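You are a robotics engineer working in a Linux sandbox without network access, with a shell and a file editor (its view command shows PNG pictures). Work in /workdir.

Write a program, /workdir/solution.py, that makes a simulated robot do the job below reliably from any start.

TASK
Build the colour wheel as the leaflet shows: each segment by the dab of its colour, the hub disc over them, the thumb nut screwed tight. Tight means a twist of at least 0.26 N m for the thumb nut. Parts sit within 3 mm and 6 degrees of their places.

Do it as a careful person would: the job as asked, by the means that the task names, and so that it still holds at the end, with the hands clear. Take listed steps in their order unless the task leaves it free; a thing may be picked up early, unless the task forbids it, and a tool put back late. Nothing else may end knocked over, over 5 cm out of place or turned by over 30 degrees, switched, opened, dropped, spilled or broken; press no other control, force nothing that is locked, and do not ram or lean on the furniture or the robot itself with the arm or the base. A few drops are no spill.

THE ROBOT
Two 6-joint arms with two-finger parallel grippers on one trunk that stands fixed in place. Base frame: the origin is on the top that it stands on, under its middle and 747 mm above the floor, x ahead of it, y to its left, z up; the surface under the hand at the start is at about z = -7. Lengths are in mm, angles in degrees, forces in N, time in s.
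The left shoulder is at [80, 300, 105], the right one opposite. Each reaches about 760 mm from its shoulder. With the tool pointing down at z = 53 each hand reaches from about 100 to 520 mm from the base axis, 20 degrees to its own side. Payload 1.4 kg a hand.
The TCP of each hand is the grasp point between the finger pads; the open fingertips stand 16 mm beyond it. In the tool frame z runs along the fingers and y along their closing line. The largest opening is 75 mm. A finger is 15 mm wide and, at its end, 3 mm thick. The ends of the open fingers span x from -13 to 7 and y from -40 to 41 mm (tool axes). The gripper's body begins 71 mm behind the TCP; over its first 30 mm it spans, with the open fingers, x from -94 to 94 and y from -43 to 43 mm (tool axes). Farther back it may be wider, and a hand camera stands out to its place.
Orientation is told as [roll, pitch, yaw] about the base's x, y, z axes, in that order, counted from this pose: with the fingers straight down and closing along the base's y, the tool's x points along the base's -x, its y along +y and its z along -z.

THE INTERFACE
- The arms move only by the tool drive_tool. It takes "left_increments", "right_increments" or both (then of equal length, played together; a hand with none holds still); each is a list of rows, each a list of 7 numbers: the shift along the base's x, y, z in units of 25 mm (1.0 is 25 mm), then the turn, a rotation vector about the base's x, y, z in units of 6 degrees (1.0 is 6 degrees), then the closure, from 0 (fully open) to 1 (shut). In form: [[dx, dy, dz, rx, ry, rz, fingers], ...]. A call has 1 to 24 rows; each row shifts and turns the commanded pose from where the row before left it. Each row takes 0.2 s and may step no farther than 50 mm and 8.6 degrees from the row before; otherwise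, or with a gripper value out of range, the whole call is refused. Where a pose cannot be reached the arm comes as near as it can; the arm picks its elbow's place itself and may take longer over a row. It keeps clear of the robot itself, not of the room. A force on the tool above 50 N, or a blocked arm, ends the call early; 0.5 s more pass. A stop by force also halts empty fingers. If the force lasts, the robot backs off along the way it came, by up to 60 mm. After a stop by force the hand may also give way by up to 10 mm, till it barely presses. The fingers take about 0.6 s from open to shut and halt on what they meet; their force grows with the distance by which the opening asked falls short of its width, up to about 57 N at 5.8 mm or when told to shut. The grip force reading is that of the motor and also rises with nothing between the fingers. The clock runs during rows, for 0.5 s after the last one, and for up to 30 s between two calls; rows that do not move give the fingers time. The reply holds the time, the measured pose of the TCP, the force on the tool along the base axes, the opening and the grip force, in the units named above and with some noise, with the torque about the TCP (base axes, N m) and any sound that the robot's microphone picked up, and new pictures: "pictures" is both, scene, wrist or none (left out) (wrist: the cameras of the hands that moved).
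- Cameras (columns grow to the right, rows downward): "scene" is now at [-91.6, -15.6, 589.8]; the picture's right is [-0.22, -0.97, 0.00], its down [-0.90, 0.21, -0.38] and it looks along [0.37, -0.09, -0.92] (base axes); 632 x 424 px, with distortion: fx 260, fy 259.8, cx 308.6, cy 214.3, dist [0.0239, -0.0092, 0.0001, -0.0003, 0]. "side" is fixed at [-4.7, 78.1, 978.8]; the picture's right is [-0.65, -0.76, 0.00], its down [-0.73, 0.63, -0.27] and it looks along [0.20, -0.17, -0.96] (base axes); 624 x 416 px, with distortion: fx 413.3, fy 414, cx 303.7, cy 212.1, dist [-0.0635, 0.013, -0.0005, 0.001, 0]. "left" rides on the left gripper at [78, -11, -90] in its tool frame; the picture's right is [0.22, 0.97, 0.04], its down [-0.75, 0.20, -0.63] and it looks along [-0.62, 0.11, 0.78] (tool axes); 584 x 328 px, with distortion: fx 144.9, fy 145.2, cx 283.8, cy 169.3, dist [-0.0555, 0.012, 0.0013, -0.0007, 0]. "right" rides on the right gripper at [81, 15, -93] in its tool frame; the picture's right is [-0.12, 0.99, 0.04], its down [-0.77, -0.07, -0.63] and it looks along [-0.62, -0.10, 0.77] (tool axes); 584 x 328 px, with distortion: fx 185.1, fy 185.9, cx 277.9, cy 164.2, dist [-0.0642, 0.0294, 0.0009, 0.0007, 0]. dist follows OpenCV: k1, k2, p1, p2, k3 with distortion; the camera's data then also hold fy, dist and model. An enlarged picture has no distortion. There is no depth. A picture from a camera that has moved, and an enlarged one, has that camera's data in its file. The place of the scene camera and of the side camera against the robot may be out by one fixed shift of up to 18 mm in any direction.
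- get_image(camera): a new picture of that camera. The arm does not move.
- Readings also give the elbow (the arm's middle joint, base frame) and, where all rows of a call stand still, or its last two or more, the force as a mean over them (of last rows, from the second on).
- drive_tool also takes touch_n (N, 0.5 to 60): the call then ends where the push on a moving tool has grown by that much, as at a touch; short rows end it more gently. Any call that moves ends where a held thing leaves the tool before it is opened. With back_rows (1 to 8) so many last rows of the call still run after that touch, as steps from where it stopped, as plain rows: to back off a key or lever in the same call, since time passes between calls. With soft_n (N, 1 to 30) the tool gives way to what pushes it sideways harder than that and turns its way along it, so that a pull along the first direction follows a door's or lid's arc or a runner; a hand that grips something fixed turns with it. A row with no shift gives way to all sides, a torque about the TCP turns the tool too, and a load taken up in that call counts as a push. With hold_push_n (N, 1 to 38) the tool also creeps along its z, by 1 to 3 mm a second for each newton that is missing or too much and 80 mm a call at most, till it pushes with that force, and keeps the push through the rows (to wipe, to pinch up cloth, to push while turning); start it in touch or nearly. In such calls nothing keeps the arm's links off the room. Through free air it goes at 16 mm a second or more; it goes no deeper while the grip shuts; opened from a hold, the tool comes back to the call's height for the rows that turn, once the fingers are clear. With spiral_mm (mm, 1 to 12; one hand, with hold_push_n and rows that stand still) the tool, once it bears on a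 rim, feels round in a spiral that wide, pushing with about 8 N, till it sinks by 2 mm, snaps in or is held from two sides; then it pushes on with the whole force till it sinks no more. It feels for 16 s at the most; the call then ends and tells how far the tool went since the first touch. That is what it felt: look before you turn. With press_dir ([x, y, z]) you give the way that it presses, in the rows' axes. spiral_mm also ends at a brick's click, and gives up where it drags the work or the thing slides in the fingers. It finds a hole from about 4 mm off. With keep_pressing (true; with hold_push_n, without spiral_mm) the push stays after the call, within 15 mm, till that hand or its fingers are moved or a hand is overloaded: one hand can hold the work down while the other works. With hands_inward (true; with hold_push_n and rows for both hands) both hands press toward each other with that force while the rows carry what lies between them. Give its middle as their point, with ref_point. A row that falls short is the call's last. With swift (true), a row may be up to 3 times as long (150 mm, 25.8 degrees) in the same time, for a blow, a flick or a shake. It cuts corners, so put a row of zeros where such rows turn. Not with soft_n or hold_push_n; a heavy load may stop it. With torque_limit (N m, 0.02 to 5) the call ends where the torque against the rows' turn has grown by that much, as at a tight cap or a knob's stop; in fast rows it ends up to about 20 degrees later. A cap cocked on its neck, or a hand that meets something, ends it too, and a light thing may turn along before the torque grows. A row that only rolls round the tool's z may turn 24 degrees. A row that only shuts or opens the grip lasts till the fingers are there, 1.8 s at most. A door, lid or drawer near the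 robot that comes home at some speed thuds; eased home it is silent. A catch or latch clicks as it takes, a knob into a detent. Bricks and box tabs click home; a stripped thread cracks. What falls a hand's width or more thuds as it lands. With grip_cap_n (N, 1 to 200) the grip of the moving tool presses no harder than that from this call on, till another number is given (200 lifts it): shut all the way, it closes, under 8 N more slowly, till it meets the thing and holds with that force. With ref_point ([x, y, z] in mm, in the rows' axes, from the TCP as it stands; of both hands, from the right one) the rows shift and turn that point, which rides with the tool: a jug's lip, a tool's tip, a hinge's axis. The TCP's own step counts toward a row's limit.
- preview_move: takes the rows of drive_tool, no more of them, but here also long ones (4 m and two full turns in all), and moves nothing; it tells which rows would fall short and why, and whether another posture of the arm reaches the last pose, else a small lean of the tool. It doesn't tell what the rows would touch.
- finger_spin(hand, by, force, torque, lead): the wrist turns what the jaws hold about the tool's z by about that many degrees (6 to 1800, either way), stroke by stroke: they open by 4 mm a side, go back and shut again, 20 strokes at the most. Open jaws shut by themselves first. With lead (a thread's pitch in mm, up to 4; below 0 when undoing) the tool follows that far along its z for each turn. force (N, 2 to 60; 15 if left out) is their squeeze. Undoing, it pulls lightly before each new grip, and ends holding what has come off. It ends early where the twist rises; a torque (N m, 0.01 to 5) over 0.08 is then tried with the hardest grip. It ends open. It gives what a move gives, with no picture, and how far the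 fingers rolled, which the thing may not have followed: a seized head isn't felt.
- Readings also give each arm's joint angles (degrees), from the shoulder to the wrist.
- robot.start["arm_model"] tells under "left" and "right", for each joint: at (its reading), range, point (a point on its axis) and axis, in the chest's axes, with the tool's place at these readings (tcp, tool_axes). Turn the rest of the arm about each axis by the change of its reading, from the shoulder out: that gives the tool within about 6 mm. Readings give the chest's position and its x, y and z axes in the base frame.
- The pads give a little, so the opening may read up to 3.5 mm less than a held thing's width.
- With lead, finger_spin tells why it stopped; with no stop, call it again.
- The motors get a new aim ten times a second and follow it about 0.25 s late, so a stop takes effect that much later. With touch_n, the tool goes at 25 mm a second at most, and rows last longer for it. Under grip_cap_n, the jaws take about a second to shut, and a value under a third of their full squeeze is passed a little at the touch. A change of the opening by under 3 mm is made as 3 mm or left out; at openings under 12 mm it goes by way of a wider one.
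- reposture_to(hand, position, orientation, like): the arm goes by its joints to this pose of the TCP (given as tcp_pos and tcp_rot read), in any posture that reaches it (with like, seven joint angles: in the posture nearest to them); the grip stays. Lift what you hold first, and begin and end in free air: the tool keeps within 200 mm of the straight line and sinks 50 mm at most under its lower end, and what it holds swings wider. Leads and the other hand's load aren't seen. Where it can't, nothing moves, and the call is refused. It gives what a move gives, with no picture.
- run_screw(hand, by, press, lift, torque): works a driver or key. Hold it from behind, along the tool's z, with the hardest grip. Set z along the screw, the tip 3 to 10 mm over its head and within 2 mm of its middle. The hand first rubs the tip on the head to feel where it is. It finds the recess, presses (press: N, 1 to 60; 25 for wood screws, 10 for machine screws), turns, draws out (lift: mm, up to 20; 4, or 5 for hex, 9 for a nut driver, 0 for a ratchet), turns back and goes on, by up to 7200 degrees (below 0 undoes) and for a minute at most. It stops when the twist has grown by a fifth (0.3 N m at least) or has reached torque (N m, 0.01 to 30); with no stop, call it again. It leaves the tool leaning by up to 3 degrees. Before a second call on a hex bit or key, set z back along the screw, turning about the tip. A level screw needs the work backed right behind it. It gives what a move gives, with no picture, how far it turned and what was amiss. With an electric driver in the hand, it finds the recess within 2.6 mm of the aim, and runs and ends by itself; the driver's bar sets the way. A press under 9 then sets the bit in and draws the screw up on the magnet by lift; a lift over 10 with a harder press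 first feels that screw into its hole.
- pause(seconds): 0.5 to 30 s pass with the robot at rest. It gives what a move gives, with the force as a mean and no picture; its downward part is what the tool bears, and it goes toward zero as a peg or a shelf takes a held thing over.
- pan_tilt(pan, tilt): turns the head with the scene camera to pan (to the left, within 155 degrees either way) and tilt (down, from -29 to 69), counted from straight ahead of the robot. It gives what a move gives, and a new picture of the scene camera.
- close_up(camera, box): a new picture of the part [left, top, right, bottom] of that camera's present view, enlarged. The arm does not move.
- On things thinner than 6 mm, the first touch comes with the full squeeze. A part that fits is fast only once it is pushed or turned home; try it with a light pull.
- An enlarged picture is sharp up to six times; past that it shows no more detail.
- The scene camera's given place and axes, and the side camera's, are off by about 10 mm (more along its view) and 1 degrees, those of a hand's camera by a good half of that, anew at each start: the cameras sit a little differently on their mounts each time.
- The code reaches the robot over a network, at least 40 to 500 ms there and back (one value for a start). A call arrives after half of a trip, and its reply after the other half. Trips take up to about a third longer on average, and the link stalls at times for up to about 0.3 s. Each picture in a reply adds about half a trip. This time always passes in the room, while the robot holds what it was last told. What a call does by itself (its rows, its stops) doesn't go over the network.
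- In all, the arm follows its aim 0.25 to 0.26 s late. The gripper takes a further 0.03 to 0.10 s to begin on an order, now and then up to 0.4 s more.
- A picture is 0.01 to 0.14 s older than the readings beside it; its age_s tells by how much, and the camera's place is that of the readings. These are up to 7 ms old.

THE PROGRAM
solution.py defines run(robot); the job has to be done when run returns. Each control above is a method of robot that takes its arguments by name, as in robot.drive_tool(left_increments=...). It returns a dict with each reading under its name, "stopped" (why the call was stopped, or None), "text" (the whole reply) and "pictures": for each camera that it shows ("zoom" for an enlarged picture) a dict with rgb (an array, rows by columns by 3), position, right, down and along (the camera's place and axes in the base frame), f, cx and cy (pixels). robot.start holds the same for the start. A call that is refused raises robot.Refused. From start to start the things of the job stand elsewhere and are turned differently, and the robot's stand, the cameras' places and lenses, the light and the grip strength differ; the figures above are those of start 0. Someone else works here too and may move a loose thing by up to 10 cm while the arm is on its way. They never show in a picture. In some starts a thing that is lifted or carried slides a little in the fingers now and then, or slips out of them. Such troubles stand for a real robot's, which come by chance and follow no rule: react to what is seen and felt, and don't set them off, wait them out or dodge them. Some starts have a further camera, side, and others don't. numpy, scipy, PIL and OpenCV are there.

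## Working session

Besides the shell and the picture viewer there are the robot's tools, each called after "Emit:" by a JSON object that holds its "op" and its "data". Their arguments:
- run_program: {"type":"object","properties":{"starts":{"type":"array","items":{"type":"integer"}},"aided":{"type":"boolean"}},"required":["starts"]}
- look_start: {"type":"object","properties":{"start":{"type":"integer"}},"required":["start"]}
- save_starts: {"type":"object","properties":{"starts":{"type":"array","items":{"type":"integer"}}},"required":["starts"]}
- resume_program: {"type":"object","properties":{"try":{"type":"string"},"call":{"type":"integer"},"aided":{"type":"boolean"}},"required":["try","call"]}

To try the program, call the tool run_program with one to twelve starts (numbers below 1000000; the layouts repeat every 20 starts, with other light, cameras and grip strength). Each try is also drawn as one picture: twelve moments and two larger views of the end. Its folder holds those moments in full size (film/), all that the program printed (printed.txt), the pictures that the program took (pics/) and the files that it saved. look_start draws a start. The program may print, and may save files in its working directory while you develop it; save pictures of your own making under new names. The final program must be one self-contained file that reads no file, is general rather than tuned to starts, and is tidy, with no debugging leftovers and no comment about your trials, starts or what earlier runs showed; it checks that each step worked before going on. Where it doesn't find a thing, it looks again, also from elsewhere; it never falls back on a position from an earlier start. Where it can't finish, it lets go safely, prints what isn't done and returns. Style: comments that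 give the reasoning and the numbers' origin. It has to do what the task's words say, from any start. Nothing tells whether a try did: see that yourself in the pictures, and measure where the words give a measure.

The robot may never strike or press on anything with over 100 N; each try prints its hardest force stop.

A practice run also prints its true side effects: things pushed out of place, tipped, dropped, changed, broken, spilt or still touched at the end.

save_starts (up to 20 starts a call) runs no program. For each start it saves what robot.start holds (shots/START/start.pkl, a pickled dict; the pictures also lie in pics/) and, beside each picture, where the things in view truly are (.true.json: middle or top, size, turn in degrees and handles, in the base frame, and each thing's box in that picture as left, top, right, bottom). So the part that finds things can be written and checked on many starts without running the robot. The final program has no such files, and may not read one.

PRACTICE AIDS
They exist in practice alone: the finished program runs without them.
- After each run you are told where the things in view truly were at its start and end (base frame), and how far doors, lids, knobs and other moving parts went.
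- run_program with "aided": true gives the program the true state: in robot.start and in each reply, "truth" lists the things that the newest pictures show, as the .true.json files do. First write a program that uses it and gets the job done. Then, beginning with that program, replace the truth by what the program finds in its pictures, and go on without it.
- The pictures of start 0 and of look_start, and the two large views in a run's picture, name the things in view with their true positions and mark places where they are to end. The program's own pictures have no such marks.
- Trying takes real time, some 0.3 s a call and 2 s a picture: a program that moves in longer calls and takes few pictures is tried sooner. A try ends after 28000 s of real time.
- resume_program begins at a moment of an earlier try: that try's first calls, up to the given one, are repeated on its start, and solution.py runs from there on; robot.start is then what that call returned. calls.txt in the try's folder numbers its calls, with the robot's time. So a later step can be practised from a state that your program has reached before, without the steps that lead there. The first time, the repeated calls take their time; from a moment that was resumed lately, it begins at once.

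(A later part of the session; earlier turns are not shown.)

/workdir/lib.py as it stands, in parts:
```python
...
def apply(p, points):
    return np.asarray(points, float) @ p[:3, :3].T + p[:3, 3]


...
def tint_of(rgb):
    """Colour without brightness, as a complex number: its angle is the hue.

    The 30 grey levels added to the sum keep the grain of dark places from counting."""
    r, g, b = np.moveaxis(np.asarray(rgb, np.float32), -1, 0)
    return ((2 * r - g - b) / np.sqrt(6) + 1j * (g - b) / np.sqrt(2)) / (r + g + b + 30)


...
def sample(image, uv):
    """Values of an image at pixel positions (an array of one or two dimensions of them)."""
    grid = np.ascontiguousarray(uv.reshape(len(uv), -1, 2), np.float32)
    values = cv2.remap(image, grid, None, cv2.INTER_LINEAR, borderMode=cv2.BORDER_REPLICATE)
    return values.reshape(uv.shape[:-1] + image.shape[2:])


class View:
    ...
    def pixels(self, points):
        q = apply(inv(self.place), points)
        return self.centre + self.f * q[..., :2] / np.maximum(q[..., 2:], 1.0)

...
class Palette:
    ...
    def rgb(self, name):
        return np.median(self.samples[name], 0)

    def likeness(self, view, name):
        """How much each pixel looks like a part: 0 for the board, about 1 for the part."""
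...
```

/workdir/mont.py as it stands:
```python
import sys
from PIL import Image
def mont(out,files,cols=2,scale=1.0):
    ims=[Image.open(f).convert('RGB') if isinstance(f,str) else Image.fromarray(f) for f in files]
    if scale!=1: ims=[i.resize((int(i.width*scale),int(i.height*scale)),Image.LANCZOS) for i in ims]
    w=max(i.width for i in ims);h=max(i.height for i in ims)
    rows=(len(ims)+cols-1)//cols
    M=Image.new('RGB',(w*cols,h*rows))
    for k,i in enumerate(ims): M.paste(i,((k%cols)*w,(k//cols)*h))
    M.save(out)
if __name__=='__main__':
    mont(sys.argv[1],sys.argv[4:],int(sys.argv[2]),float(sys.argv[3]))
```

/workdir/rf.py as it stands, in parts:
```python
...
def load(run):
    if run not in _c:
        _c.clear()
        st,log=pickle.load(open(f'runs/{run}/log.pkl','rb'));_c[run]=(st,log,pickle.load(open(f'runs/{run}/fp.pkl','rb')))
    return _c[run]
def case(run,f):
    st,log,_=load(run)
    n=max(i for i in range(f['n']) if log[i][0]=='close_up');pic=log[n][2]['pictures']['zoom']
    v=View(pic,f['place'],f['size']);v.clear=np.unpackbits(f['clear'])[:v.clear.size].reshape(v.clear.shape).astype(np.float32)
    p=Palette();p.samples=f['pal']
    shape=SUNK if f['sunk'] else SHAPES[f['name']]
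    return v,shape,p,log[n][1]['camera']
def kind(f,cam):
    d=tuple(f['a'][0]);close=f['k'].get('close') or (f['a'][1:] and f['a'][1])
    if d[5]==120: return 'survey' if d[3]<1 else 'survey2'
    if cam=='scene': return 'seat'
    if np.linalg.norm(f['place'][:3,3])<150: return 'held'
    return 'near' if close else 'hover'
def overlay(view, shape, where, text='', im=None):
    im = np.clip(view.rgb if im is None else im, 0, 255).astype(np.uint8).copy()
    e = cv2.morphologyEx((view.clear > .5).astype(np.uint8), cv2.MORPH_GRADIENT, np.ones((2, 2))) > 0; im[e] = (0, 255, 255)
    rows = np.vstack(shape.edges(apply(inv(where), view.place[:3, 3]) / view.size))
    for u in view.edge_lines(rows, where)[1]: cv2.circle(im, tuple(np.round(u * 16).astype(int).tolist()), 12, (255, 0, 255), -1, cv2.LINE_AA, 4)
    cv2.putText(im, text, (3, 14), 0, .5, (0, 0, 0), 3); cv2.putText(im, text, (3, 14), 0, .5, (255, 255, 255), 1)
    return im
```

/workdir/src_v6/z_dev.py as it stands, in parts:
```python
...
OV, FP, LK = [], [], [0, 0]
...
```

```bash
cd /workdir && cat > c1.py <<'E'
from rf import *
from mont import mont
run='026_start53020';st,log,FP=load(run);ims=[];seen=set()
for f in FP:
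    v,sh,p,cam=case(run,f)
    if cam not in seen:
        seen.add(cam);ring=tint_of(p.rgb('ring'))
        print(cam,*[f"{k} {p.rgb(k).round().astype(int)} h{np.angle(tint_of(p.rgb(k))-ring,deg=True):.0f} s{abs(tint_of(p.rgb(k))-ring):.2f};" for k in p.samples])
    if cam=='right':
        w,s=f['out'];px=sample(v.rgb,v.pixels(apply(w,[(25,0,11),(68,22,11),(68,-22,11)])))
        if len(ims)<16:
            print(f['n'],kind(f,cam),round(s,2),px.round().astype(int).tolist(),np.angle(tint_of(px)-tint_of(p.rgb('ring')),deg=True).round())
            ims+=[overlay(v,sh,w,f"{f['n']} {s:.2f}"),np.clip(np.dstack([p.likeness(v,'orange')]*3)*200,0,255).astype(np.uint8)]
mont('/tmp/a.png',ims,4,.5)
E
rm -f /tmp/a.png; python c1.py
```

```text
scene red [197  71  62] h-4 s0.28; orange [231 146  64] h22 s0.22; yellow [231 226  81] h55 s0.17; green [ 89 169  85] h130 s0.16; blue [ 75 125 161] h-146 s0.19; purple [128  89 129] h-76 s0.12; ring [229 236 197] h0 s0.00; board [189 170 103] h38 s0.09;
left red [214  77  70] h-7 s0.27; orange [254 154  72] h19 s0.21; yellow [234 202  56] h47 s0.21; green [ 76 143  75] h136 s0.15; blue [ 63 105 145] h-142 s0.21; purple [129  88 133] h-81 s0.13; ring [241 245 199] h0 s0.00; board [208 183 118] h32 s0.08;
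right red [254 111 106] h2 s0.24; orange [255 222 117] h47 s0.16; yellow [254 254  87] h60 s0.22; green [ 82 156  82] h120 s0.17; blue [ 81 136 192] h-150 s0.18; purple [174 123 187] h-71 s0.09; ring [255 255 254] h0 s0.00; board [254 252 173] h59 s0.09;
61 hover 0.3 [[255, 144, 65], [254, 168, 72], [255, 194, 93]] [25. 32. 38.]
69 hover 0.85 [[254, 218, 111], [255, 154, 71], [255, 186, 84]] [46. 27. 37.]
71 near 0.0 [[64, 55, 37], [179, 112, 63], [249, 134, 57]] [40. 25. 23.]
79 hover 0.91 [[253, 241, 134], [254, 162, 76], [255, 175, 76]] [55. 29. 33.]
81 near 0.68 [[255, 171, 77], [209, 111, 50], [254, 156, 68]] [32. 22. 28.]
89 held 0.0 [[217, 119, 53], [74, 68, 57], [253, 170, 75]] [24. 40. 32.]
99 hover 0.97 [[255, 218, 105], [254, 162, 75], [254, 189, 85]] [46. 29. 38.]
101 near 0.0 [[234, 123, 51], [255, 147, 71], [255, 154, 67]] [23. 24. 28.]
```

View /tmp/a.png

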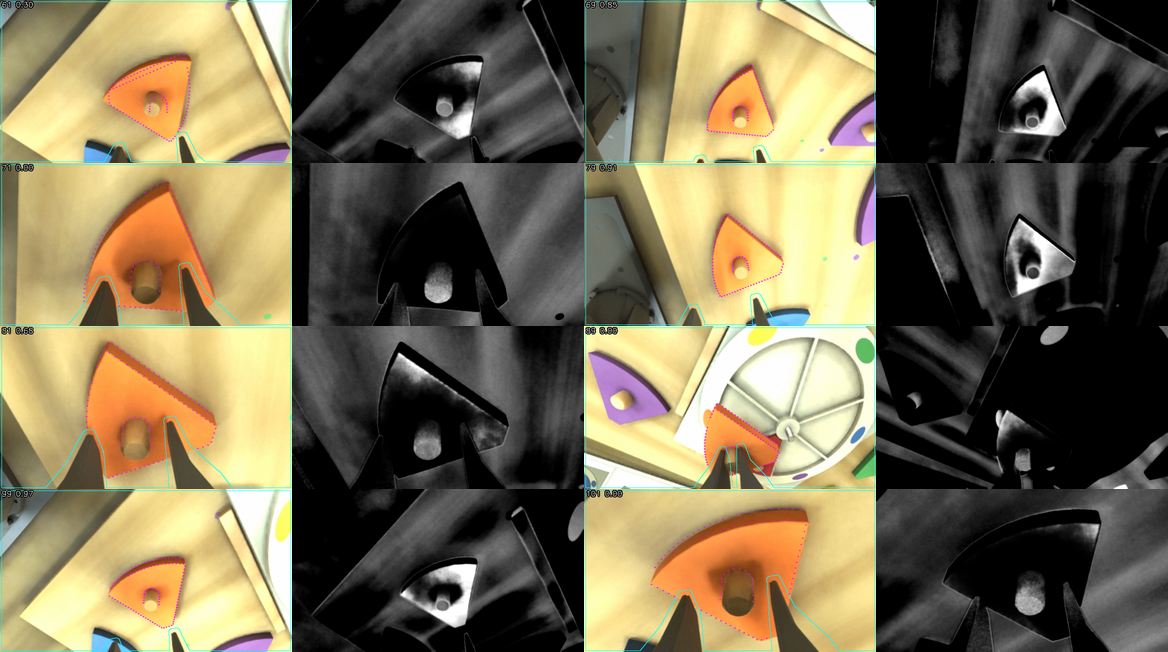

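Emit:
{"op": "save_starts", "data": {"starts": [3000,3001,3002,3003,3004,3005,3006,3007,3008,3009,3010,3011,3012,3013,3014,3015,3016,3017,3018,53020]}}

```text
shots/3000: start.pkl, pics/000_scene.true.json, pics/000_right.true.json, pics/000_left.true.json, pics/000_side.true.json
shots/3001: start.pkl, pics/000_scene.true.json, pics/000_right.true.json, pics/000_left.true.json, pics/000_side.true.json
shots/3002: start.pkl, pics/000_scene.true.json, pics/000_right.true.json, pics/000_left.true.json, pics/000_side.true.json
shots/3003: start.pkl, pics/000_scene.true.json, pics/000_right.true.json, pics/000_left.true.json, pics/000_side.true.json
shots/3004: start.pkl, pics/000_scene.true.json, pics/000_right.true.json, pics/000_left.true.json, pics/000_side.true.json
shots/3005: start.pkl, pics/000_scene.true.json, pics/000_right.true.json, pics/000_left.true.json, pics/000_side.true.json
shots/3006: start.pkl, pics/000_scene.true.json, pics/000_right.true.json, pics/000_left.true.json, pics/000_side.true.json
shots/3007: start.pkl, pics/000_scene.true.json, pics/000_right.true.json, pics/000_left.true.json, pics/000_side.true.json
shots/3008: start.pkl, pics/000_scene.true.json, pics/000_right.true.json, pics/000_left.true.json, pics/000_side.true.json
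shots/3009: start.pkl, pics/000_scene.true.json, pics/000_right.true.json, pics/000_left.true.json, pics/000_side.true.json
shots/3010: start.pkl, pics/000_scene.true.json, pics/000_right.true.json, pics/000_left.true.json, pics/000_side.true.json
shots/3011: start.pkl, pics/000_scene.true.json, pics/000_right.true.json, pics/000_left.true.json, pics/000_side.true.json
shots/3012: start.pkl, pics/000_scene.true.json, pics/000_right.true.json, pics/000_left.true.json, pics/000_side.true.json
shots/3013: start.pkl, pics/000_scene.true.json, pics/000_right.true.json, pics/000_left.true.json, pics/000_side.true.json
shots/3014: start.pkl, pics/000_scene.true.json, pics/000_right.true.json, pics/000_left.true.json, pics/000_side.true.json
shots/3015: start.pkl, pics/000_scene.true.json, pics/000_right.true.json, pics/000_left.true.json, pics/000_side.true.json
shots/3016: start.pkl, pics/000_scene.true.json, pics/000_right.true.json, pics/000_left.true.json, pics/000_side.true.json
shots/3017: start.pkl, pics/000_scene.true.json, pics/000_right.true.json, pics/000_left.true.json, pics/000_side.true.json
shots/3018: start.pkl, pics/000_scene.true.json, pics/000_right.true.json, pics/000_left.true.json, pics/000_side.true.json
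shots/53020: start.pkl, pics/000_scene.true.json, pics/000_right.true.json, pics/000_left.true.json, pics/000_side.true.json
```

```bash
cd /workdir && grep -E " frame " runs/026_start53020/trace.txt | awk '{printf "%s %s; ",$1,$3}'; echo; cat > c2.py <<'E'
# learnt palettes over all logged runs
from rf import *
P={}
for d in sorted(glob.glob('runs/01[3-9]_*')+glob.glob('runs/02[0236]_*')):
    try: st,log,FP=load(d[5:])
    except Exception: continue
    if 'scene' not in st['pictures'] or len(log)<120: continue
    for f in FP:
        n=max(i for i in range(f['n']) if log[i][0]=='close_up');cam=log[n][1]['camera']
        k=(int(d.split('start')[1]),cam)
        if k not in P: P[k]=({c:np.array(v[0]) for c,v in f['pal'].items()},st['pictures'][cam]['rgb'])
pickle.dump(P,open('/tmp/pal.pkl','wb'))
for cam in('scene','left','right'):
    g={k[0]:np.mean([p[c] for c in('green','blue','purple')]) for k,(p,_) in P.items() if k[1]==cam}
    print(cam,len(g),np.percentile(list(g.values()),[0,10,50,90,100]).round(),[(k,round(g[k])) for k in sorted(g,key=g.get)[-6:]])
for c in('red','orange','yellow','board','ring'):
    a=np.array([p[c] for p,_ in P.values() if p[c].max()<245]);print(c,len(a),np.percentile(a[:,0]/a[:,1],[0,10,50,90,100]),np.percentile(a[:,2]/a[:,1],[0,10,50,90,100]))
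print(np.mean([tint_of(p['ring']) for p,_ in P.values() if p['ring'].max()<245]))
E
python c2.py
```

```text
[5] 1.00; [7] 1.00; [9] 1.00; [11] 1.00; [13] 1.00; [15] 1.00; [17] 0.99; [20] 0.95; [22] 0.97; [24] 0.96; [26] 0.96; [28] 0.97; [30] 0.92; [32] 1.00; [45] 1.00; [47] 1.00; [56] 1.00; [57] 1.00; [65] 1.00; [75] 1.00; [95] 1.00; [105] 1.00; [115] 1.00; [127] 1.00; [137] 1.00; [147] 1.00; [157] 1.00; [167] 1.00; 
scene 68 [ 75.  89. 110. 129. 139.] [(95, 132), (51, 134), (78, 134), (88, 136), (62, 137), (74, 139)]
left 68 [ 69.  75.  90. 103. 113.] [(49, 104), (53020, 106), (71, 107), (78, 107), (1808, 112), (42, 113)]
right 68 [ 66.  73.  85.  98. 135.] [(71, 101), (63, 103), (88, 104), (43, 106), (417761, 109), (53020, 135)]
red 202 [2.41 2.58 2.9  3.33 3.71] [0.69 0.77 0.95 1.19 1.3 ]
orange 161 [1.5  1.63 1.84 2.07 2.3 ] [0.27 0.38 0.47 0.58 0.69]
yellow 173 [1.03 1.12 1.22 1.32 1.43] [0.2  0.26 0.33 0.4  0.5 ]
board 203 [1.07 1.13 1.21 1.3  1.39] [0.54 0.62 0.68 0.75 0.8 ]
ring 173 [0.92 0.98 1.05 1.13 1.23] [0.75 0.81 0.87 0.93 0.99]
(0.03123061949857392+0.03048539010283122j)
```

```bash
cd /workdir && ls && wc -l src/*.py && cat src/c_vision.py
```

```text
build.sh
c1.py
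c2.py
crop.py
dr.py
dv.py
final_v1.txt
final_v2.txt
fp.pkl
g1.py
g2.py
g3.py
g4.py
g5.py
g6.py
g7.py
geo.py
lib.py
log.pkl
mont.py
n1.py
n2.py
n3.py
n4.py
n5.py
ntr.py
ov.pkl
ov.py
ovm.py
pics
raw.py
rep.py
replay.py
rf.py
runs
s1.py
s10.py
s11.py
s12.py
s13.py
s14.py
s15.py
s16.py
s17.py
s18.py
s2.py
s3.py
s4.py
s5.py
s6.py
s7.py
s8.py
s9.py
shots
solution.py
src
src_v1
src_v2
src_v3
src_v4
src_v5
src_v6
st2.sh
start0
state.py
summ.py
t1.py
t2.py
t3.py
t4.py
t5.py
t6.py
t7.py
t8.py
t9.py
trace.txt
tw.py
v1.py
v2.py
v3.py
   13 src/0_head.py
   59 src/a_geom.py
  181 src/b_shapes.py
  354 src/c_vision.py
  232 src/d_arm.py
  568 src/e_job.py
   66 src/z_dev.py
   30 src/z_drop.py
   17 src/z_nut.py
 1520 total
# ---------------------------------------------------------------- seeing

def tint_of(rgb):
    """Colour without brightness, as a complex number: its angle is the hue.

    The 30 grey levels added to the sum keep the grain of dark places from counting."""
    r, g, b = np.moveaxis(np.asarray(rgb, np.float32), -1, 0)
    return ((2 * r - g - b) / np.sqrt(6) + 1j * (g - b) / np.sqrt(2)) / (r + g + b + 30)


def camera_pose(picture):
    out = pose(picture["position"])
    axes = np.array([picture["right"], picture["down"], picture["along"]]).T
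    out[:3, :3] = Rotation.from_matrix(axes).as_matrix()
    return out


def sample(image, uv):
    """Values of an image at pixel positions (an array of one or two dimensions of them)."""
    grid = np.ascontiguousarray(uv.reshape(len(uv), -1, 2), np.float32)
    values = cv2.remap(image, grid, None, cv2.INTER_LINEAR, borderMode=cv2.BORDER_REPLICATE)
    return values.reshape(uv.shape[:-1] + image.shape[2:])


class View:
    """An enlarged picture (so without distortion) and where its camera is believed to be."""

    def __init__(self, picture, place, size):
        self.rgb = cv2.GaussianBlur(np.asarray(picture["rgb"], np.float32), (0, 0), 0.7)
        self.tint = tint_of(cv2.GaussianBlur(self.rgb, (0, 0), 0.8))
        self.f, self.centre = picture["f"], np.array([picture["cx"], picture["cy"]])
        self.place, self.size = place, size
        self.clear = np.zeros(self.tint.shape, np.float32)  # 0 where something is in the way
        self.clear[3:-3, 3:-3] = 1

    def in_axes_of(self, thing):
        """The same view for poses that are given in the axes of a thing."""
        other = copy.copy(self)
        other.place = inv(thing) @ self.place
        return other

    def pixels(self, points):
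        q = apply(inv(self.place), points)
        return self.centre + self.f * q[..., :2] / np.maximum(q[..., 2:], 1.0)

    def px_per_mm(self, point):
        return self.f / max(apply(inv(self.place), point)[2], 1.0)

    def on_level(self, uv, z):
        """The point at height z that a pixel shows."""
        ray = self.place[:3, :3] @ np.r_[(uv - self.centre) / self.f, 1]
        return self.place[:3, 3] + ray * (z - self.place[2, 3]) / ray[2]

    def hull(self, points, grow=0):
        """Mask of what a convex solid covers, widened by some pixels."""
        mask = np.zeros(self.clear.shape, np.uint8)
        corners = cv2.convexHull(np.clip(self.pixels(points), -1e4, 1e4).round().astype(np.int32))
        cv2.fillConvexPoly(mask, corners, 1)
        if grow >= 1:
            cv2.polylines(mask, [corners], True, 1, int(2 * grow))
        return mask > 0

    def without(self, solids, margin=1.0):
        """The same view with some convex solids (the corners of each) masked out."""
        other = copy.copy(self)
        other.clear = self.clear.copy()
        for corners in solids:
            other.clear[self.hull(corners, 2 + margin * self.px_per_mm(corners.mean(0)))] = 0
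        return other

    def edge_lines(self, rows, where):
        """The visible ones of a shape's edge rows: points, pixels and outward normals."""
        points = apply(where, rows[:, :3] * self.size)
        uv = self.pixels(points)
        along = self.pixels(points + 0.05 * rows[:, 3:6] @ where[:3, :3].T) - uv
        out = self.pixels(points + 0.05 * rows[:, 6:] @ where[:3, :3].T) - uv
        normal = along[:, ::-1] * [1, -1] / (norm(along)[:, None] + 1e-9)
        normal *= np.where((normal * out).sum(1) < 0, -1, 1)[:, None]
        seen = sample(self.clear, uv) > 0.99
        return rows[seen, :3] * self.size, uv[seen], normal[seen]

    def nearest_edges(self, uv, normal, reach, likeness=None):
        """Offset along each normal to the likeliest edge within reach, and its weight.

        With `likeness`, only an edge across which that falls counts."""
        steps = np.arange(-np.ceil(reach) - 1.5, np.ceil(reach) + 1.6, 0.5)
        grid = uv[:, None] + normal[:, None] * steps[:, None]
        profile = sample(self.rgb, grid)
        slope = norm(profile[:, :-2] - profile[:, 2:])
        before, at, after = slope[:, :-2], slope[:, 1:-1], slope[:, 2:]
        steps, grid = steps[2:-2], grid[:, 2:-2]
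        # Grain alone gives slopes of up to 3 grey levels a pixel.
        peak = (at >= before) & (at > after) & (at > 3) & (sample(self.clear, grid) > 0.99)
        weight = peak * np.clip(at / 9, 0, 1)
        if likeness is not None:
            fall = sample(likeness, grid - 4 * normal[:, None]) - sample(likeness, grid + 3 * normal[:, None])
            weight *= np.clip(2 * fall - 0.3, 0, 1)
        pick = (np.arange(len(uv)), (weight * np.sqrt(at) * np.exp(-(steps / reach) ** 2)).argmax(1))
        bend = np.minimum(before[pick] - 2 * at[pick] + after[pick], -1e-9)
        return steps[pick[1]] + np.clip(0.25 * (before[pick] - after[pick]) / bend, -0.25, 0.25), weight[pick]


def fit_pose(view, shape, start, likeness, reach, doubt, expected=None, shaded=False):
    """Fit a shape's edges to the picture, beginning within `reach` mm of them.

    The first rounds follow the outline in `likeness` (high where the shape's colour is),
    which shadows and side faces don't disturb; the last ones take every sharp edge.
    `doubt` holds the spreads of shift and turn (base axes) about the expected pose.
    Returns the pose and the share of its outline that the picture bears out."""
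    where, middle = start, shape.middle * view.size
    expected = start if expected is None else expected
    scale = view.px_per_mm(apply(start, middle))
    rounds = [(max(reach * scale * k, 2.5), True) for k in (1, 1, 0.6, 0.4, 0.25, 0.15)]
    rounds += [(2.0, False), (1.5, False), (1.5, False)]
    prior = np.diag(1 / np.asarray(doubt, float) ** 2)
    support = {}
    for pixels, by_colour in rounds:
        outline, others = shape.edges(apply(inv(where), view.place[:3, 3]) / view.size, shaded)
        points, uv, normal = view.edge_lines(outline if by_colour else np.vstack([outline, others]), where)
        if len(points) < 12:
            return where, 0.0
        offset, weight = view.nearest_edges(uv, normal, pixels, likeness if by_colour else None)
        found = uv + normal * offset[:, None]
        spread = pixels / 4
        for _ in range(4):
            world, pivot = apply(where, points), apply(where, middle)
            uv = view.pixels(world)
            miss = ((found - uv) * normal).sum(1)
            by_shift = np.stack([((view.pixels(world + 0.01 * e) - uv) * normal).sum(1) / 0.01
                                 for e in np.eye(3)], 1)
            slopes = np.c_[by_shift, np.radians(np.cross(world - pivot, by_shift))]
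            w = weight / (1 + (miss / spread) ** 2) / (2 * spread) ** 2
            drift = np.r_[pivot - apply(expected, middle), turn_of(where @ inv(expected))]
            step = np.linalg.solve((slopes.T * w) @ slopes + prior, (slopes.T * w) @ miss - prior @ drift)
            where = pose(step[:3]) @ about(pivot, step[3:]) @ where
        support[by_colour] = np.mean((weight > 0) & (np.abs(miss) < max(1.2, 0.6 * scale)))
    return where, float(np.sqrt(support[True] * support[False]))


def search_pose(view, start, middle, points, merit, doubt, tries=3000):
    """The pose near `start` whose projected points have most merit (cross-entropy search)."""
    rng = np.random.default_rng(0)
    pivot = apply(start, middle * view.size)
    arms = apply(start, points * view.size) - pivot
    doubt = np.asarray(doubt, float)
    steps = rng.normal(size=(tries, 6)) * doubt
    for shrink in (0.4, 0.25, 0.15, 0.08, 0.04, 0):
        turns = Rotation.from_rotvec(steps[:, 3:], degrees=True).as_matrix()
        world = pivot + steps[:, None, :3] + arms @ turns.transpose(0, 2, 1)
        best = steps[np.argsort(-merit(view.pixels(world)))[:25]]
        steps = np.vstack([best, np.repeat(best, 24, 0) + rng.normal(size=(600, 6)) * doubt * shrink])
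    return pose(best[0, :3]) @ about(pivot, best[0, 3:]) @ start


# Hues of the six paints against a neutral ground, as angles of tint_of.
PAINT_HUE = dict(zip(COLOURS, (-3, 22, 48, 140, 213, 280)))
CREAM = 0.012 + 0.02j  # the frame's tint in average light


def painted(view):
    """How much more colourful each pixel is than the frame's cream, 0 to 1."""
    return np.clip((np.abs(view.tint - CREAM) - 0.03) / 0.12, 0, 1).astype(np.float32)


def search_frame(view, start, doubt, tries=12000):
    """Rough pose of the frame: each dab on its paint, with plain ring on both sides of it."""
    blur = 2.5 * view.px_per_mm(start[:3, 3])
    paint = painted(view)
    hue = np.degrees(np.angle(view.tint - CREAM))
    maps = [paint * np.exp(-(wrap(hue - PAINT_HUE[c]) / 25) ** 2) for c in COLOURS]
    bright = np.clip(view.rgb.mean(2) / np.percentile(view.rgb, 90) * 4 - 1.6, 0, 1)
    *maps, plain = [cv2.GaussianBlur((m * view.clear).astype(np.float32), (0, 0), blur)
                    for m in maps + [(1 - paint) * bright]]
    spots = [(DAB_R, 0), (DAB_R, -16), (DAB_R, 16), (DAB_R - 18, 0)]
    points = np.array([apply(yawed(DAB_ANGLE[c] + a), (r, 0, DAB_Z)) for c in COLOURS for r, a in spots])

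    def merit(uv):
        ring = sample(plain, uv).reshape(len(uv), 6, 4)[:, :, 1:].mean(2)
        return sum(np.sqrt(sample(m, uv[:, 4 * i])) * ring[:, i] for i, m in enumerate(maps))

    return search_pose(view, start, FRAME.middle, points, merit, doubt, tries)


def dabs_in_order(view, frame):
    """Whether the dabs' hues rise from red to purple, which no colour cast changes."""
    dabs = [dab[:, :3].mean(0) * view.size for dab in FRAME.dabs]
    hues = np.angle(tint_of(sample(view.rgb, view.pixels(apply(frame, dabs)))) - CREAM, deg=True)
    return np.all(np.diff((hues + 30) % 360) > 0)  # -30 lies between purple and red


class Palette:
    """The colours as one camera shows them, learnt from the dabs and the board."""

    def __init__(self):
        self.samples = {}

    def learn(self, view, frame):
        spots = {c: apply(yawed(a), [(DAB_R, y, DAB_Z) for y in (-6, 0, 6)]) for c, a in DAB_ANGLE.items()}
        spots["ring"] = arc(DAB_R, RING_Z, 12)[:, :3]
        spots["board"] = np.vstack([line((x, -110), (x, 110), 0, 15)[:, :3] for x in (125, 150)])
        for name, points in spots.items():
            uv = view.pixels(apply(frame, points * view.size))
            self.samples.setdefault(name, []).extend(sample(view.rgb, uv)[sample(view.clear, uv) > 0.99])

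    def rgb(self, name):
        return np.median(self.samples[name], 0)

    def likeness(self, view, name):
        """How much each pixel looks like a part: 0 for the board, about 1 for the part."""
        ring, wood = tint_of(self.rgb("ring")), tint_of(self.rgb("board"))
        if name == "disc":  # dark grey; the wood tells the colour cast where the ring is burnt out
            dark = 3 - 4 * view.rgb.max(2) / self.rgb("ring").max()
            grey = 2 - np.abs(view.tint - (ring + wood - 0.056 - 0.057j) / 2) / 0.033
            return (np.clip(dark, 0, 1) * np.clip(grey, 0, 1)).astype(np.float32)
        paints = ("orange", "yellow") if name == "nut" else (name,)  # brass lies between these
        own = np.mean([tint_of(self.rgb(c)) for c in paints]) - ring
        if name == "nut":
            own *= max(1.0, 0.22 / abs(own))  # bright light washes out the paint, but not the brass
        tint = (view.tint - ring) / own
        board = np.clip(((wood - ring) / own).real, 0, 0.7)
        # The warm paints are only some 22 degrees of hue apart. The cool ones are 65 apart,
        # and light off the wood turns the hue of their sides by 30.
        spread = 28 if name == "nut" else 14 if name in ("red", "orange", "yellow") else 42
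        match = np.exp(-(np.angle(tint, deg=True) / spread) ** 4)
        return (np.clip((tint.real - board) / (1 - board), 0, 2.5) * match).astype(np.float32)


def top_only(view, likeness):
    """A part's likeness without its sides, which are much darker down in the wheel."""
    bright = view.rgb.max(2)
    top = np.average(bright, weights=(likeness > 0.5) + 1e-9)
    return (likeness * np.clip(5 * bright / top - 2.8, 0, 1)).astype(np.float32)


def find_part(view, shape, likeness, start, doubt, close=None):
    """Pose of a part near `start`, and how well the picture bears it out (0 to 1).

    With `close`, a fit within those narrower spreads is preferred as long as the picture
    bears it out nearly as well. Without, turns that look alike are tried too."""
    rim = shape.foot[::2].copy()
    rim[:, 2] = shape.waist
    inside, outside = (rim[:, :3] + d * rim[:, 6:] for d in (-4, 5))
    free = np.array([1, 1, 1, 1, 1, 1 if shape.look_alike[1:] else 0.001])  # a round part shows no yaw
    # A hidden place speaks neither for the part nor much against it.
    soft = cv2.GaussianBlur(np.where(view.clear > 0, likeness, np.float32(0.3)), (0, 0),
                            2 * view.px_per_mm(apply(start, shape.middle)))

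    def merit(uv):
        values = sample(soft, uv)
        return values[:, :len(rim)].mean(1) - values[:, len(rim):].mean(1)

    def seen_values(where, points):
        uv = view.pixels(apply(where, points * view.size))
        return sample(likeness, uv)[sample(view.clear, uv) > 0.5]

    def search(near, spread):
        return search_pose(view, near, shape.middle, np.vstack([inside, outside]), merit, free * spread, 1500)

    def fit(first, reach, spread, expected):
        # Shade and glare change how strong the colour is, so scale it to what this picture shows.
        own, ground = (seen_values(first, points) for points in (inside, outside))
        if min(len(own), len(ground)) < 0.3 * len(rim) or np.median(own) < np.median(ground) + 0.2:
            return first, 0.0
        scaled = np.clip((likeness - np.median(ground)) / (np.median(own) - np.median(ground)), 0, 1)
        return best_of(fit_pose(view, shape, first, scaled, reach, free * spread, expected, shaded)
                       for shaded in (False, True))

    rough = search(start, doubt)
    if close:
        near, far = fit(start, 1.5, close, start), fit(rough, 4, doubt, start)
        return far if far[1] > near[1] + 0.1 else near
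    pivot = shape.middle * view.size
    guesses = [search(rough @ about(pivot, angle * UP), np.minimum(doubt, 5)) for angle in shape.look_alike]
    return best_of(fit(guess, 4, doubt, start @ about(pivot, yaw_of(inv(start) @ guess) * UP))
                   for guess in guesses)


def find_nut(view, starts, doubt, favourite):
    """Pose of the nut however it lies, by its edges alone, and how well they bear it out.

    Its outline is much the same from all sides, so the pose that explains most edges wins.
    `favourite` is a find by its colour; that stands unless another is clearly better."""
    def edges_at(where):
        eye = apply(inv(where), view.place[:3, 3]) / view.size
        return view.edge_lines(np.vstack(NUT.edges(eye)), where)

    def evidence(where):
        _, uv, normal = edges_at(where)
        if len(uv) < 30:
            return -np.inf
        offset, weight = view.nearest_edges(uv, normal, 2)
        return np.sum(np.sqrt(weight) * (np.abs(offset) < max(0.8, 0.35 * scale)) - 0.6)

    def fit(start):
        points, _, normal = (column[::2] for column in edges_at(start))
        if len(points) < 15:
            return start, 0.0
        across = np.c_[normal ** 2 - 0.4, 2 * normal.prod(1)]  # an edge that runs askew counts against
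        rough = search_pose(view, start, NUT.middle, points / view.size,
                            lambda uv: (sample(grain, uv) * across).sum((1, 2)), (*doubt[:3], 8, 8, 8))
        return fit_pose(view, NUT, rough, None, 1.5, (4, 4, 4, 15, 15, 15))

    scale = view.px_per_mm(favourite[0][:3, 3])
    dy, dx = np.gradient(view.rgb, axis=(0, 1))
    grain = np.stack([dx * dx, dy * dy, dx * dy], -1).sum(2)  # the way that edges run at each pixel
    grain *= view.clear[..., None] / (grain[..., :1] + grain[..., 1:2] + 36 / scale)
    grain = cv2.GaussianBlur(grain, (0, 0), 0.5 * scale)
    best = max(map(fit, starts), key=lambda find: evidence(find[0]))
    # Edges alone bear out wrong poses by up to 0.7.
    return best if best[1] > 0.75 and evidence(best[0]) > evidence(favourite[0]) + 6 else favourite


def best_of(finds):
    return max(finds, key=lambda find: find[1])


def spot_part(view, shape, likeness, area, count=3):
    """Pixels within the area (its corners) where a patch of the part's size stands out most."""
    radius = norm(shape.foot[:, :2] - shape.middle[:2]).min() * view.px_per_mm(area.mean(0))
    near, far = (cv2.GaussianBlur(likeness * view.clear, (0, 0), k * radius) for k in (0.5, 1.3))
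    contrast = np.where(view.hull(area), near - 1.2 * far, -1).astype(np.float32)
    for _ in range(count):
        pixel = cv2.minMaxLoc(contrast)[3]
        yield np.array(pixel)
        if cv2.circle(contrast, pixel, int(2 * radius), -1, cv2.FILLED).max() < 0.08:
            return


def find_fingertip(view, tool, tip):
    """Pixel of a fingertip that stands dark against the frame, or None.

    A patch along the finger is split into dark and light; the tip is the middle of
    the last 1.5 mm of the dark wedge that comes in from the hand's side."""
    centre, behind = view.pixels(apply(tool, [tip, tip - 10 * UP]))
    ahead = (centre - behind) / norm(centre - behind)
    axes = np.array([ahead, [-ahead[1], ahead[0]]]) * view.px_per_mm(apply(tool, tip))
    grey = view.rgb.max(2)
    for half, step in ((24, 0.3), (5, 0.08)):
        grid = np.moveaxis(np.mgrid[-half:half:step, -half:half:step], 0, -1)
        patch = sample(grey, centre + grid @ axes)
        rear = patch[:len(patch) // 8]
        low = np.percentile(rear, 8)
        level = low + (0.3 if half > 10 else 0.45) * (np.median(patch[len(patch) // 2:]) - low)
        dark = cv2.morphologyEx((patch < level).astype(np.uint8), cv2.MORPH_OPEN, np.ones((5, 5)))
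        labels = cv2.connectedComponents(dark)[1]
        counts = np.bincount(labels[0], minlength=2)[1:]
        wedge = grid[labels == 1 + counts.argmax()]
        if not counts.any() or wedge[:, 0].max() > half - 1:
            return None
        end = wedge[wedge[:, 0] > wedge[:, 0].max() - 1.5]
        centre = centre + end.mean(0) @ axes
    return centre if 1.5 < np.ptp(end[:, 1]) < 6 else None
```

```bash
cd /workdir && cat c1.py c2.py rf.py build.sh
```

```text
from rf import *
from mont import mont
run='026_start53020';st,log,FP=load(run);ims=[];seen=set()
for f in FP:
    v,sh,p,cam=case(run,f)
    if cam not in seen:
        seen.add(cam);ring=tint_of(p.rgb('ring'))
        print(cam,*[f"{k} {p.rgb(k).round().astype(int)} h{np.angle(tint_of(p.rgb(k))-ring,deg=True):.0f} s{abs(tint_of(p.rgb(k))-ring):.2f};" for k in p.samples])
    if cam=='right':
        w,s=f['out'];px=sample(v.rgb,v.pixels(apply(w,[(25,0,11),(68,22,11),(68,-22,11)])))
        if len(ims)<16:
            print(f['n'],kind(f,cam),round(s,2),px.round().astype(int).tolist(),np.angle(tint_of(px)-tint_of(p.rgb('ring')),deg=True).round())
            ims+=[overlay(v,sh,w,f"{f['n']} {s:.2f}"),np.clip(np.dstack([p.likeness(v,'orange')]*3)*200,0,255).astype(np.uint8)]
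mont('/tmp/a.png',ims,4,.5)
# learnt palettes over all logged runs
from rf import *
P={}
for d in sorted(glob.glob('runs/01[3-9]_*')+glob.glob('runs/02[0236]_*')):
    try: st,log,FP=load(d[5:])
    except Exception: continue
    if 'scene' not in st['pictures'] or len(log)<120: continue
    for f in FP:
        n=max(i for i in range(f['n']) if log[i][0]=='close_up');cam=log[n][1]['camera']
        k=(int(d.split('start')[1]),cam)
        if k not in P: P[k]=({c:np.array(v[0]) for c,v in f['pal'].items()},st['pictures'][cam]['rgb'])
pickle.dump(P,open('/tmp/pal.pkl','wb'))
for cam in('scene','left','right'):
    g={k[0]:np.mean([p[c] for c in('green','blue','purple')]) for k,(p,_) in P.items() if k[1]==cam}
    print(cam,len(g),np.percentile(list(g.values()),[0,10,50,90,100]).round(),[(k,round(g[k])) for k in sorted(g,key=g.get)[-6:]])
for c in('red','orange','yellow','board','ring'):
    a=np.array([p[c] for p,_ in P.values() if p[c].max()<245]);print(c,len(a),np.percentile(a[:,0]/a[:,1],[0,10,50,90,100]),np.percentile(a[:,2]/a[:,1],[0,10,50,90,100]))
print(np.mean([tint_of(p['ring']) for p,_ in P.values() if p['ring'].max()<245]))
import pickle,glob,numpy as np,cv2
import lib as L
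from lib import *
np.set_printoptions(precision=2,suppress=True,linewidth=200)
_c={}
def load(run):
    if run not in _c:
        _c.clear()
        st,log=pickle.load(open(f'runs/{run}/log.pkl','rb'));_c[run]=(st,log,pickle.load(open(f'runs/{run}/fp.pkl','rb')))
    return _c[run]
def case(run,f):
    st,log,_=load(run)
    n=max(i for i in range(f['n']) if log[i][0]=='close_up');pic=log[n][2]['pictures']['zoom']
    v=View(pic,f['place'],f['size']);v.clear=np.unpackbits(f['clear'])[:v.clear.size].reshape(v.clear.shape).astype(np.float32)
    p=Palette();p.samples=f['pal']
    shape=SUNK if f['sunk'] else SHAPES[f['name']]
    return v,shape,p,log[n][1]['camera']
def kind(f,cam):
    d=tuple(f['a'][0]);close=f['k'].get('close') or (f['a'][1:] and f['a'][1])
    if d[5]==120: return 'survey' if d[3]<1 else 'survey2'
    if cam=='scene': return 'seat'
    if np.linalg.norm(f['place'][:3,3])<150: return 'held'
    return 'near' if close else 'hover'
def overlay(view, shape, where, text='', im=None):
    im = np.clip(view.rgb if im is None else im, 0, 255).astype(np.uint8).copy()
    e = cv2.morphologyEx((view.clear > .5).astype(np.uint8), cv2.MORPH_GRADIENT, np.ones((2, 2))) > 0; im[e] = (0, 255, 255)
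    rows = np.vstack(shape.edges(apply(inv(where), view.place[:3, 3]) / view.size))
    for u in view.edge_lines(rows, where)[1]: cv2.circle(im, tuple(np.round(u * 16).astype(int).tolist()), 12, (255, 0, 255), -1, cv2.LINE_AA, 4)
    cv2.putText(im, text, (3, 14), 0, .5, (0, 0, 0), 3); cv2.putText(im, text, (3, 14), 0, .5, (255, 255, 255), 1)
    return im
cd /workdir; cat src/[0a-y]*.py > lib.py
cp lib.py solution.py
if [ "$1" != final ]; then for f in "$@"; do cat src/z_$f.py >> solution.py; done; else sed -i '/^ *say(/d' solution.py; fi
```

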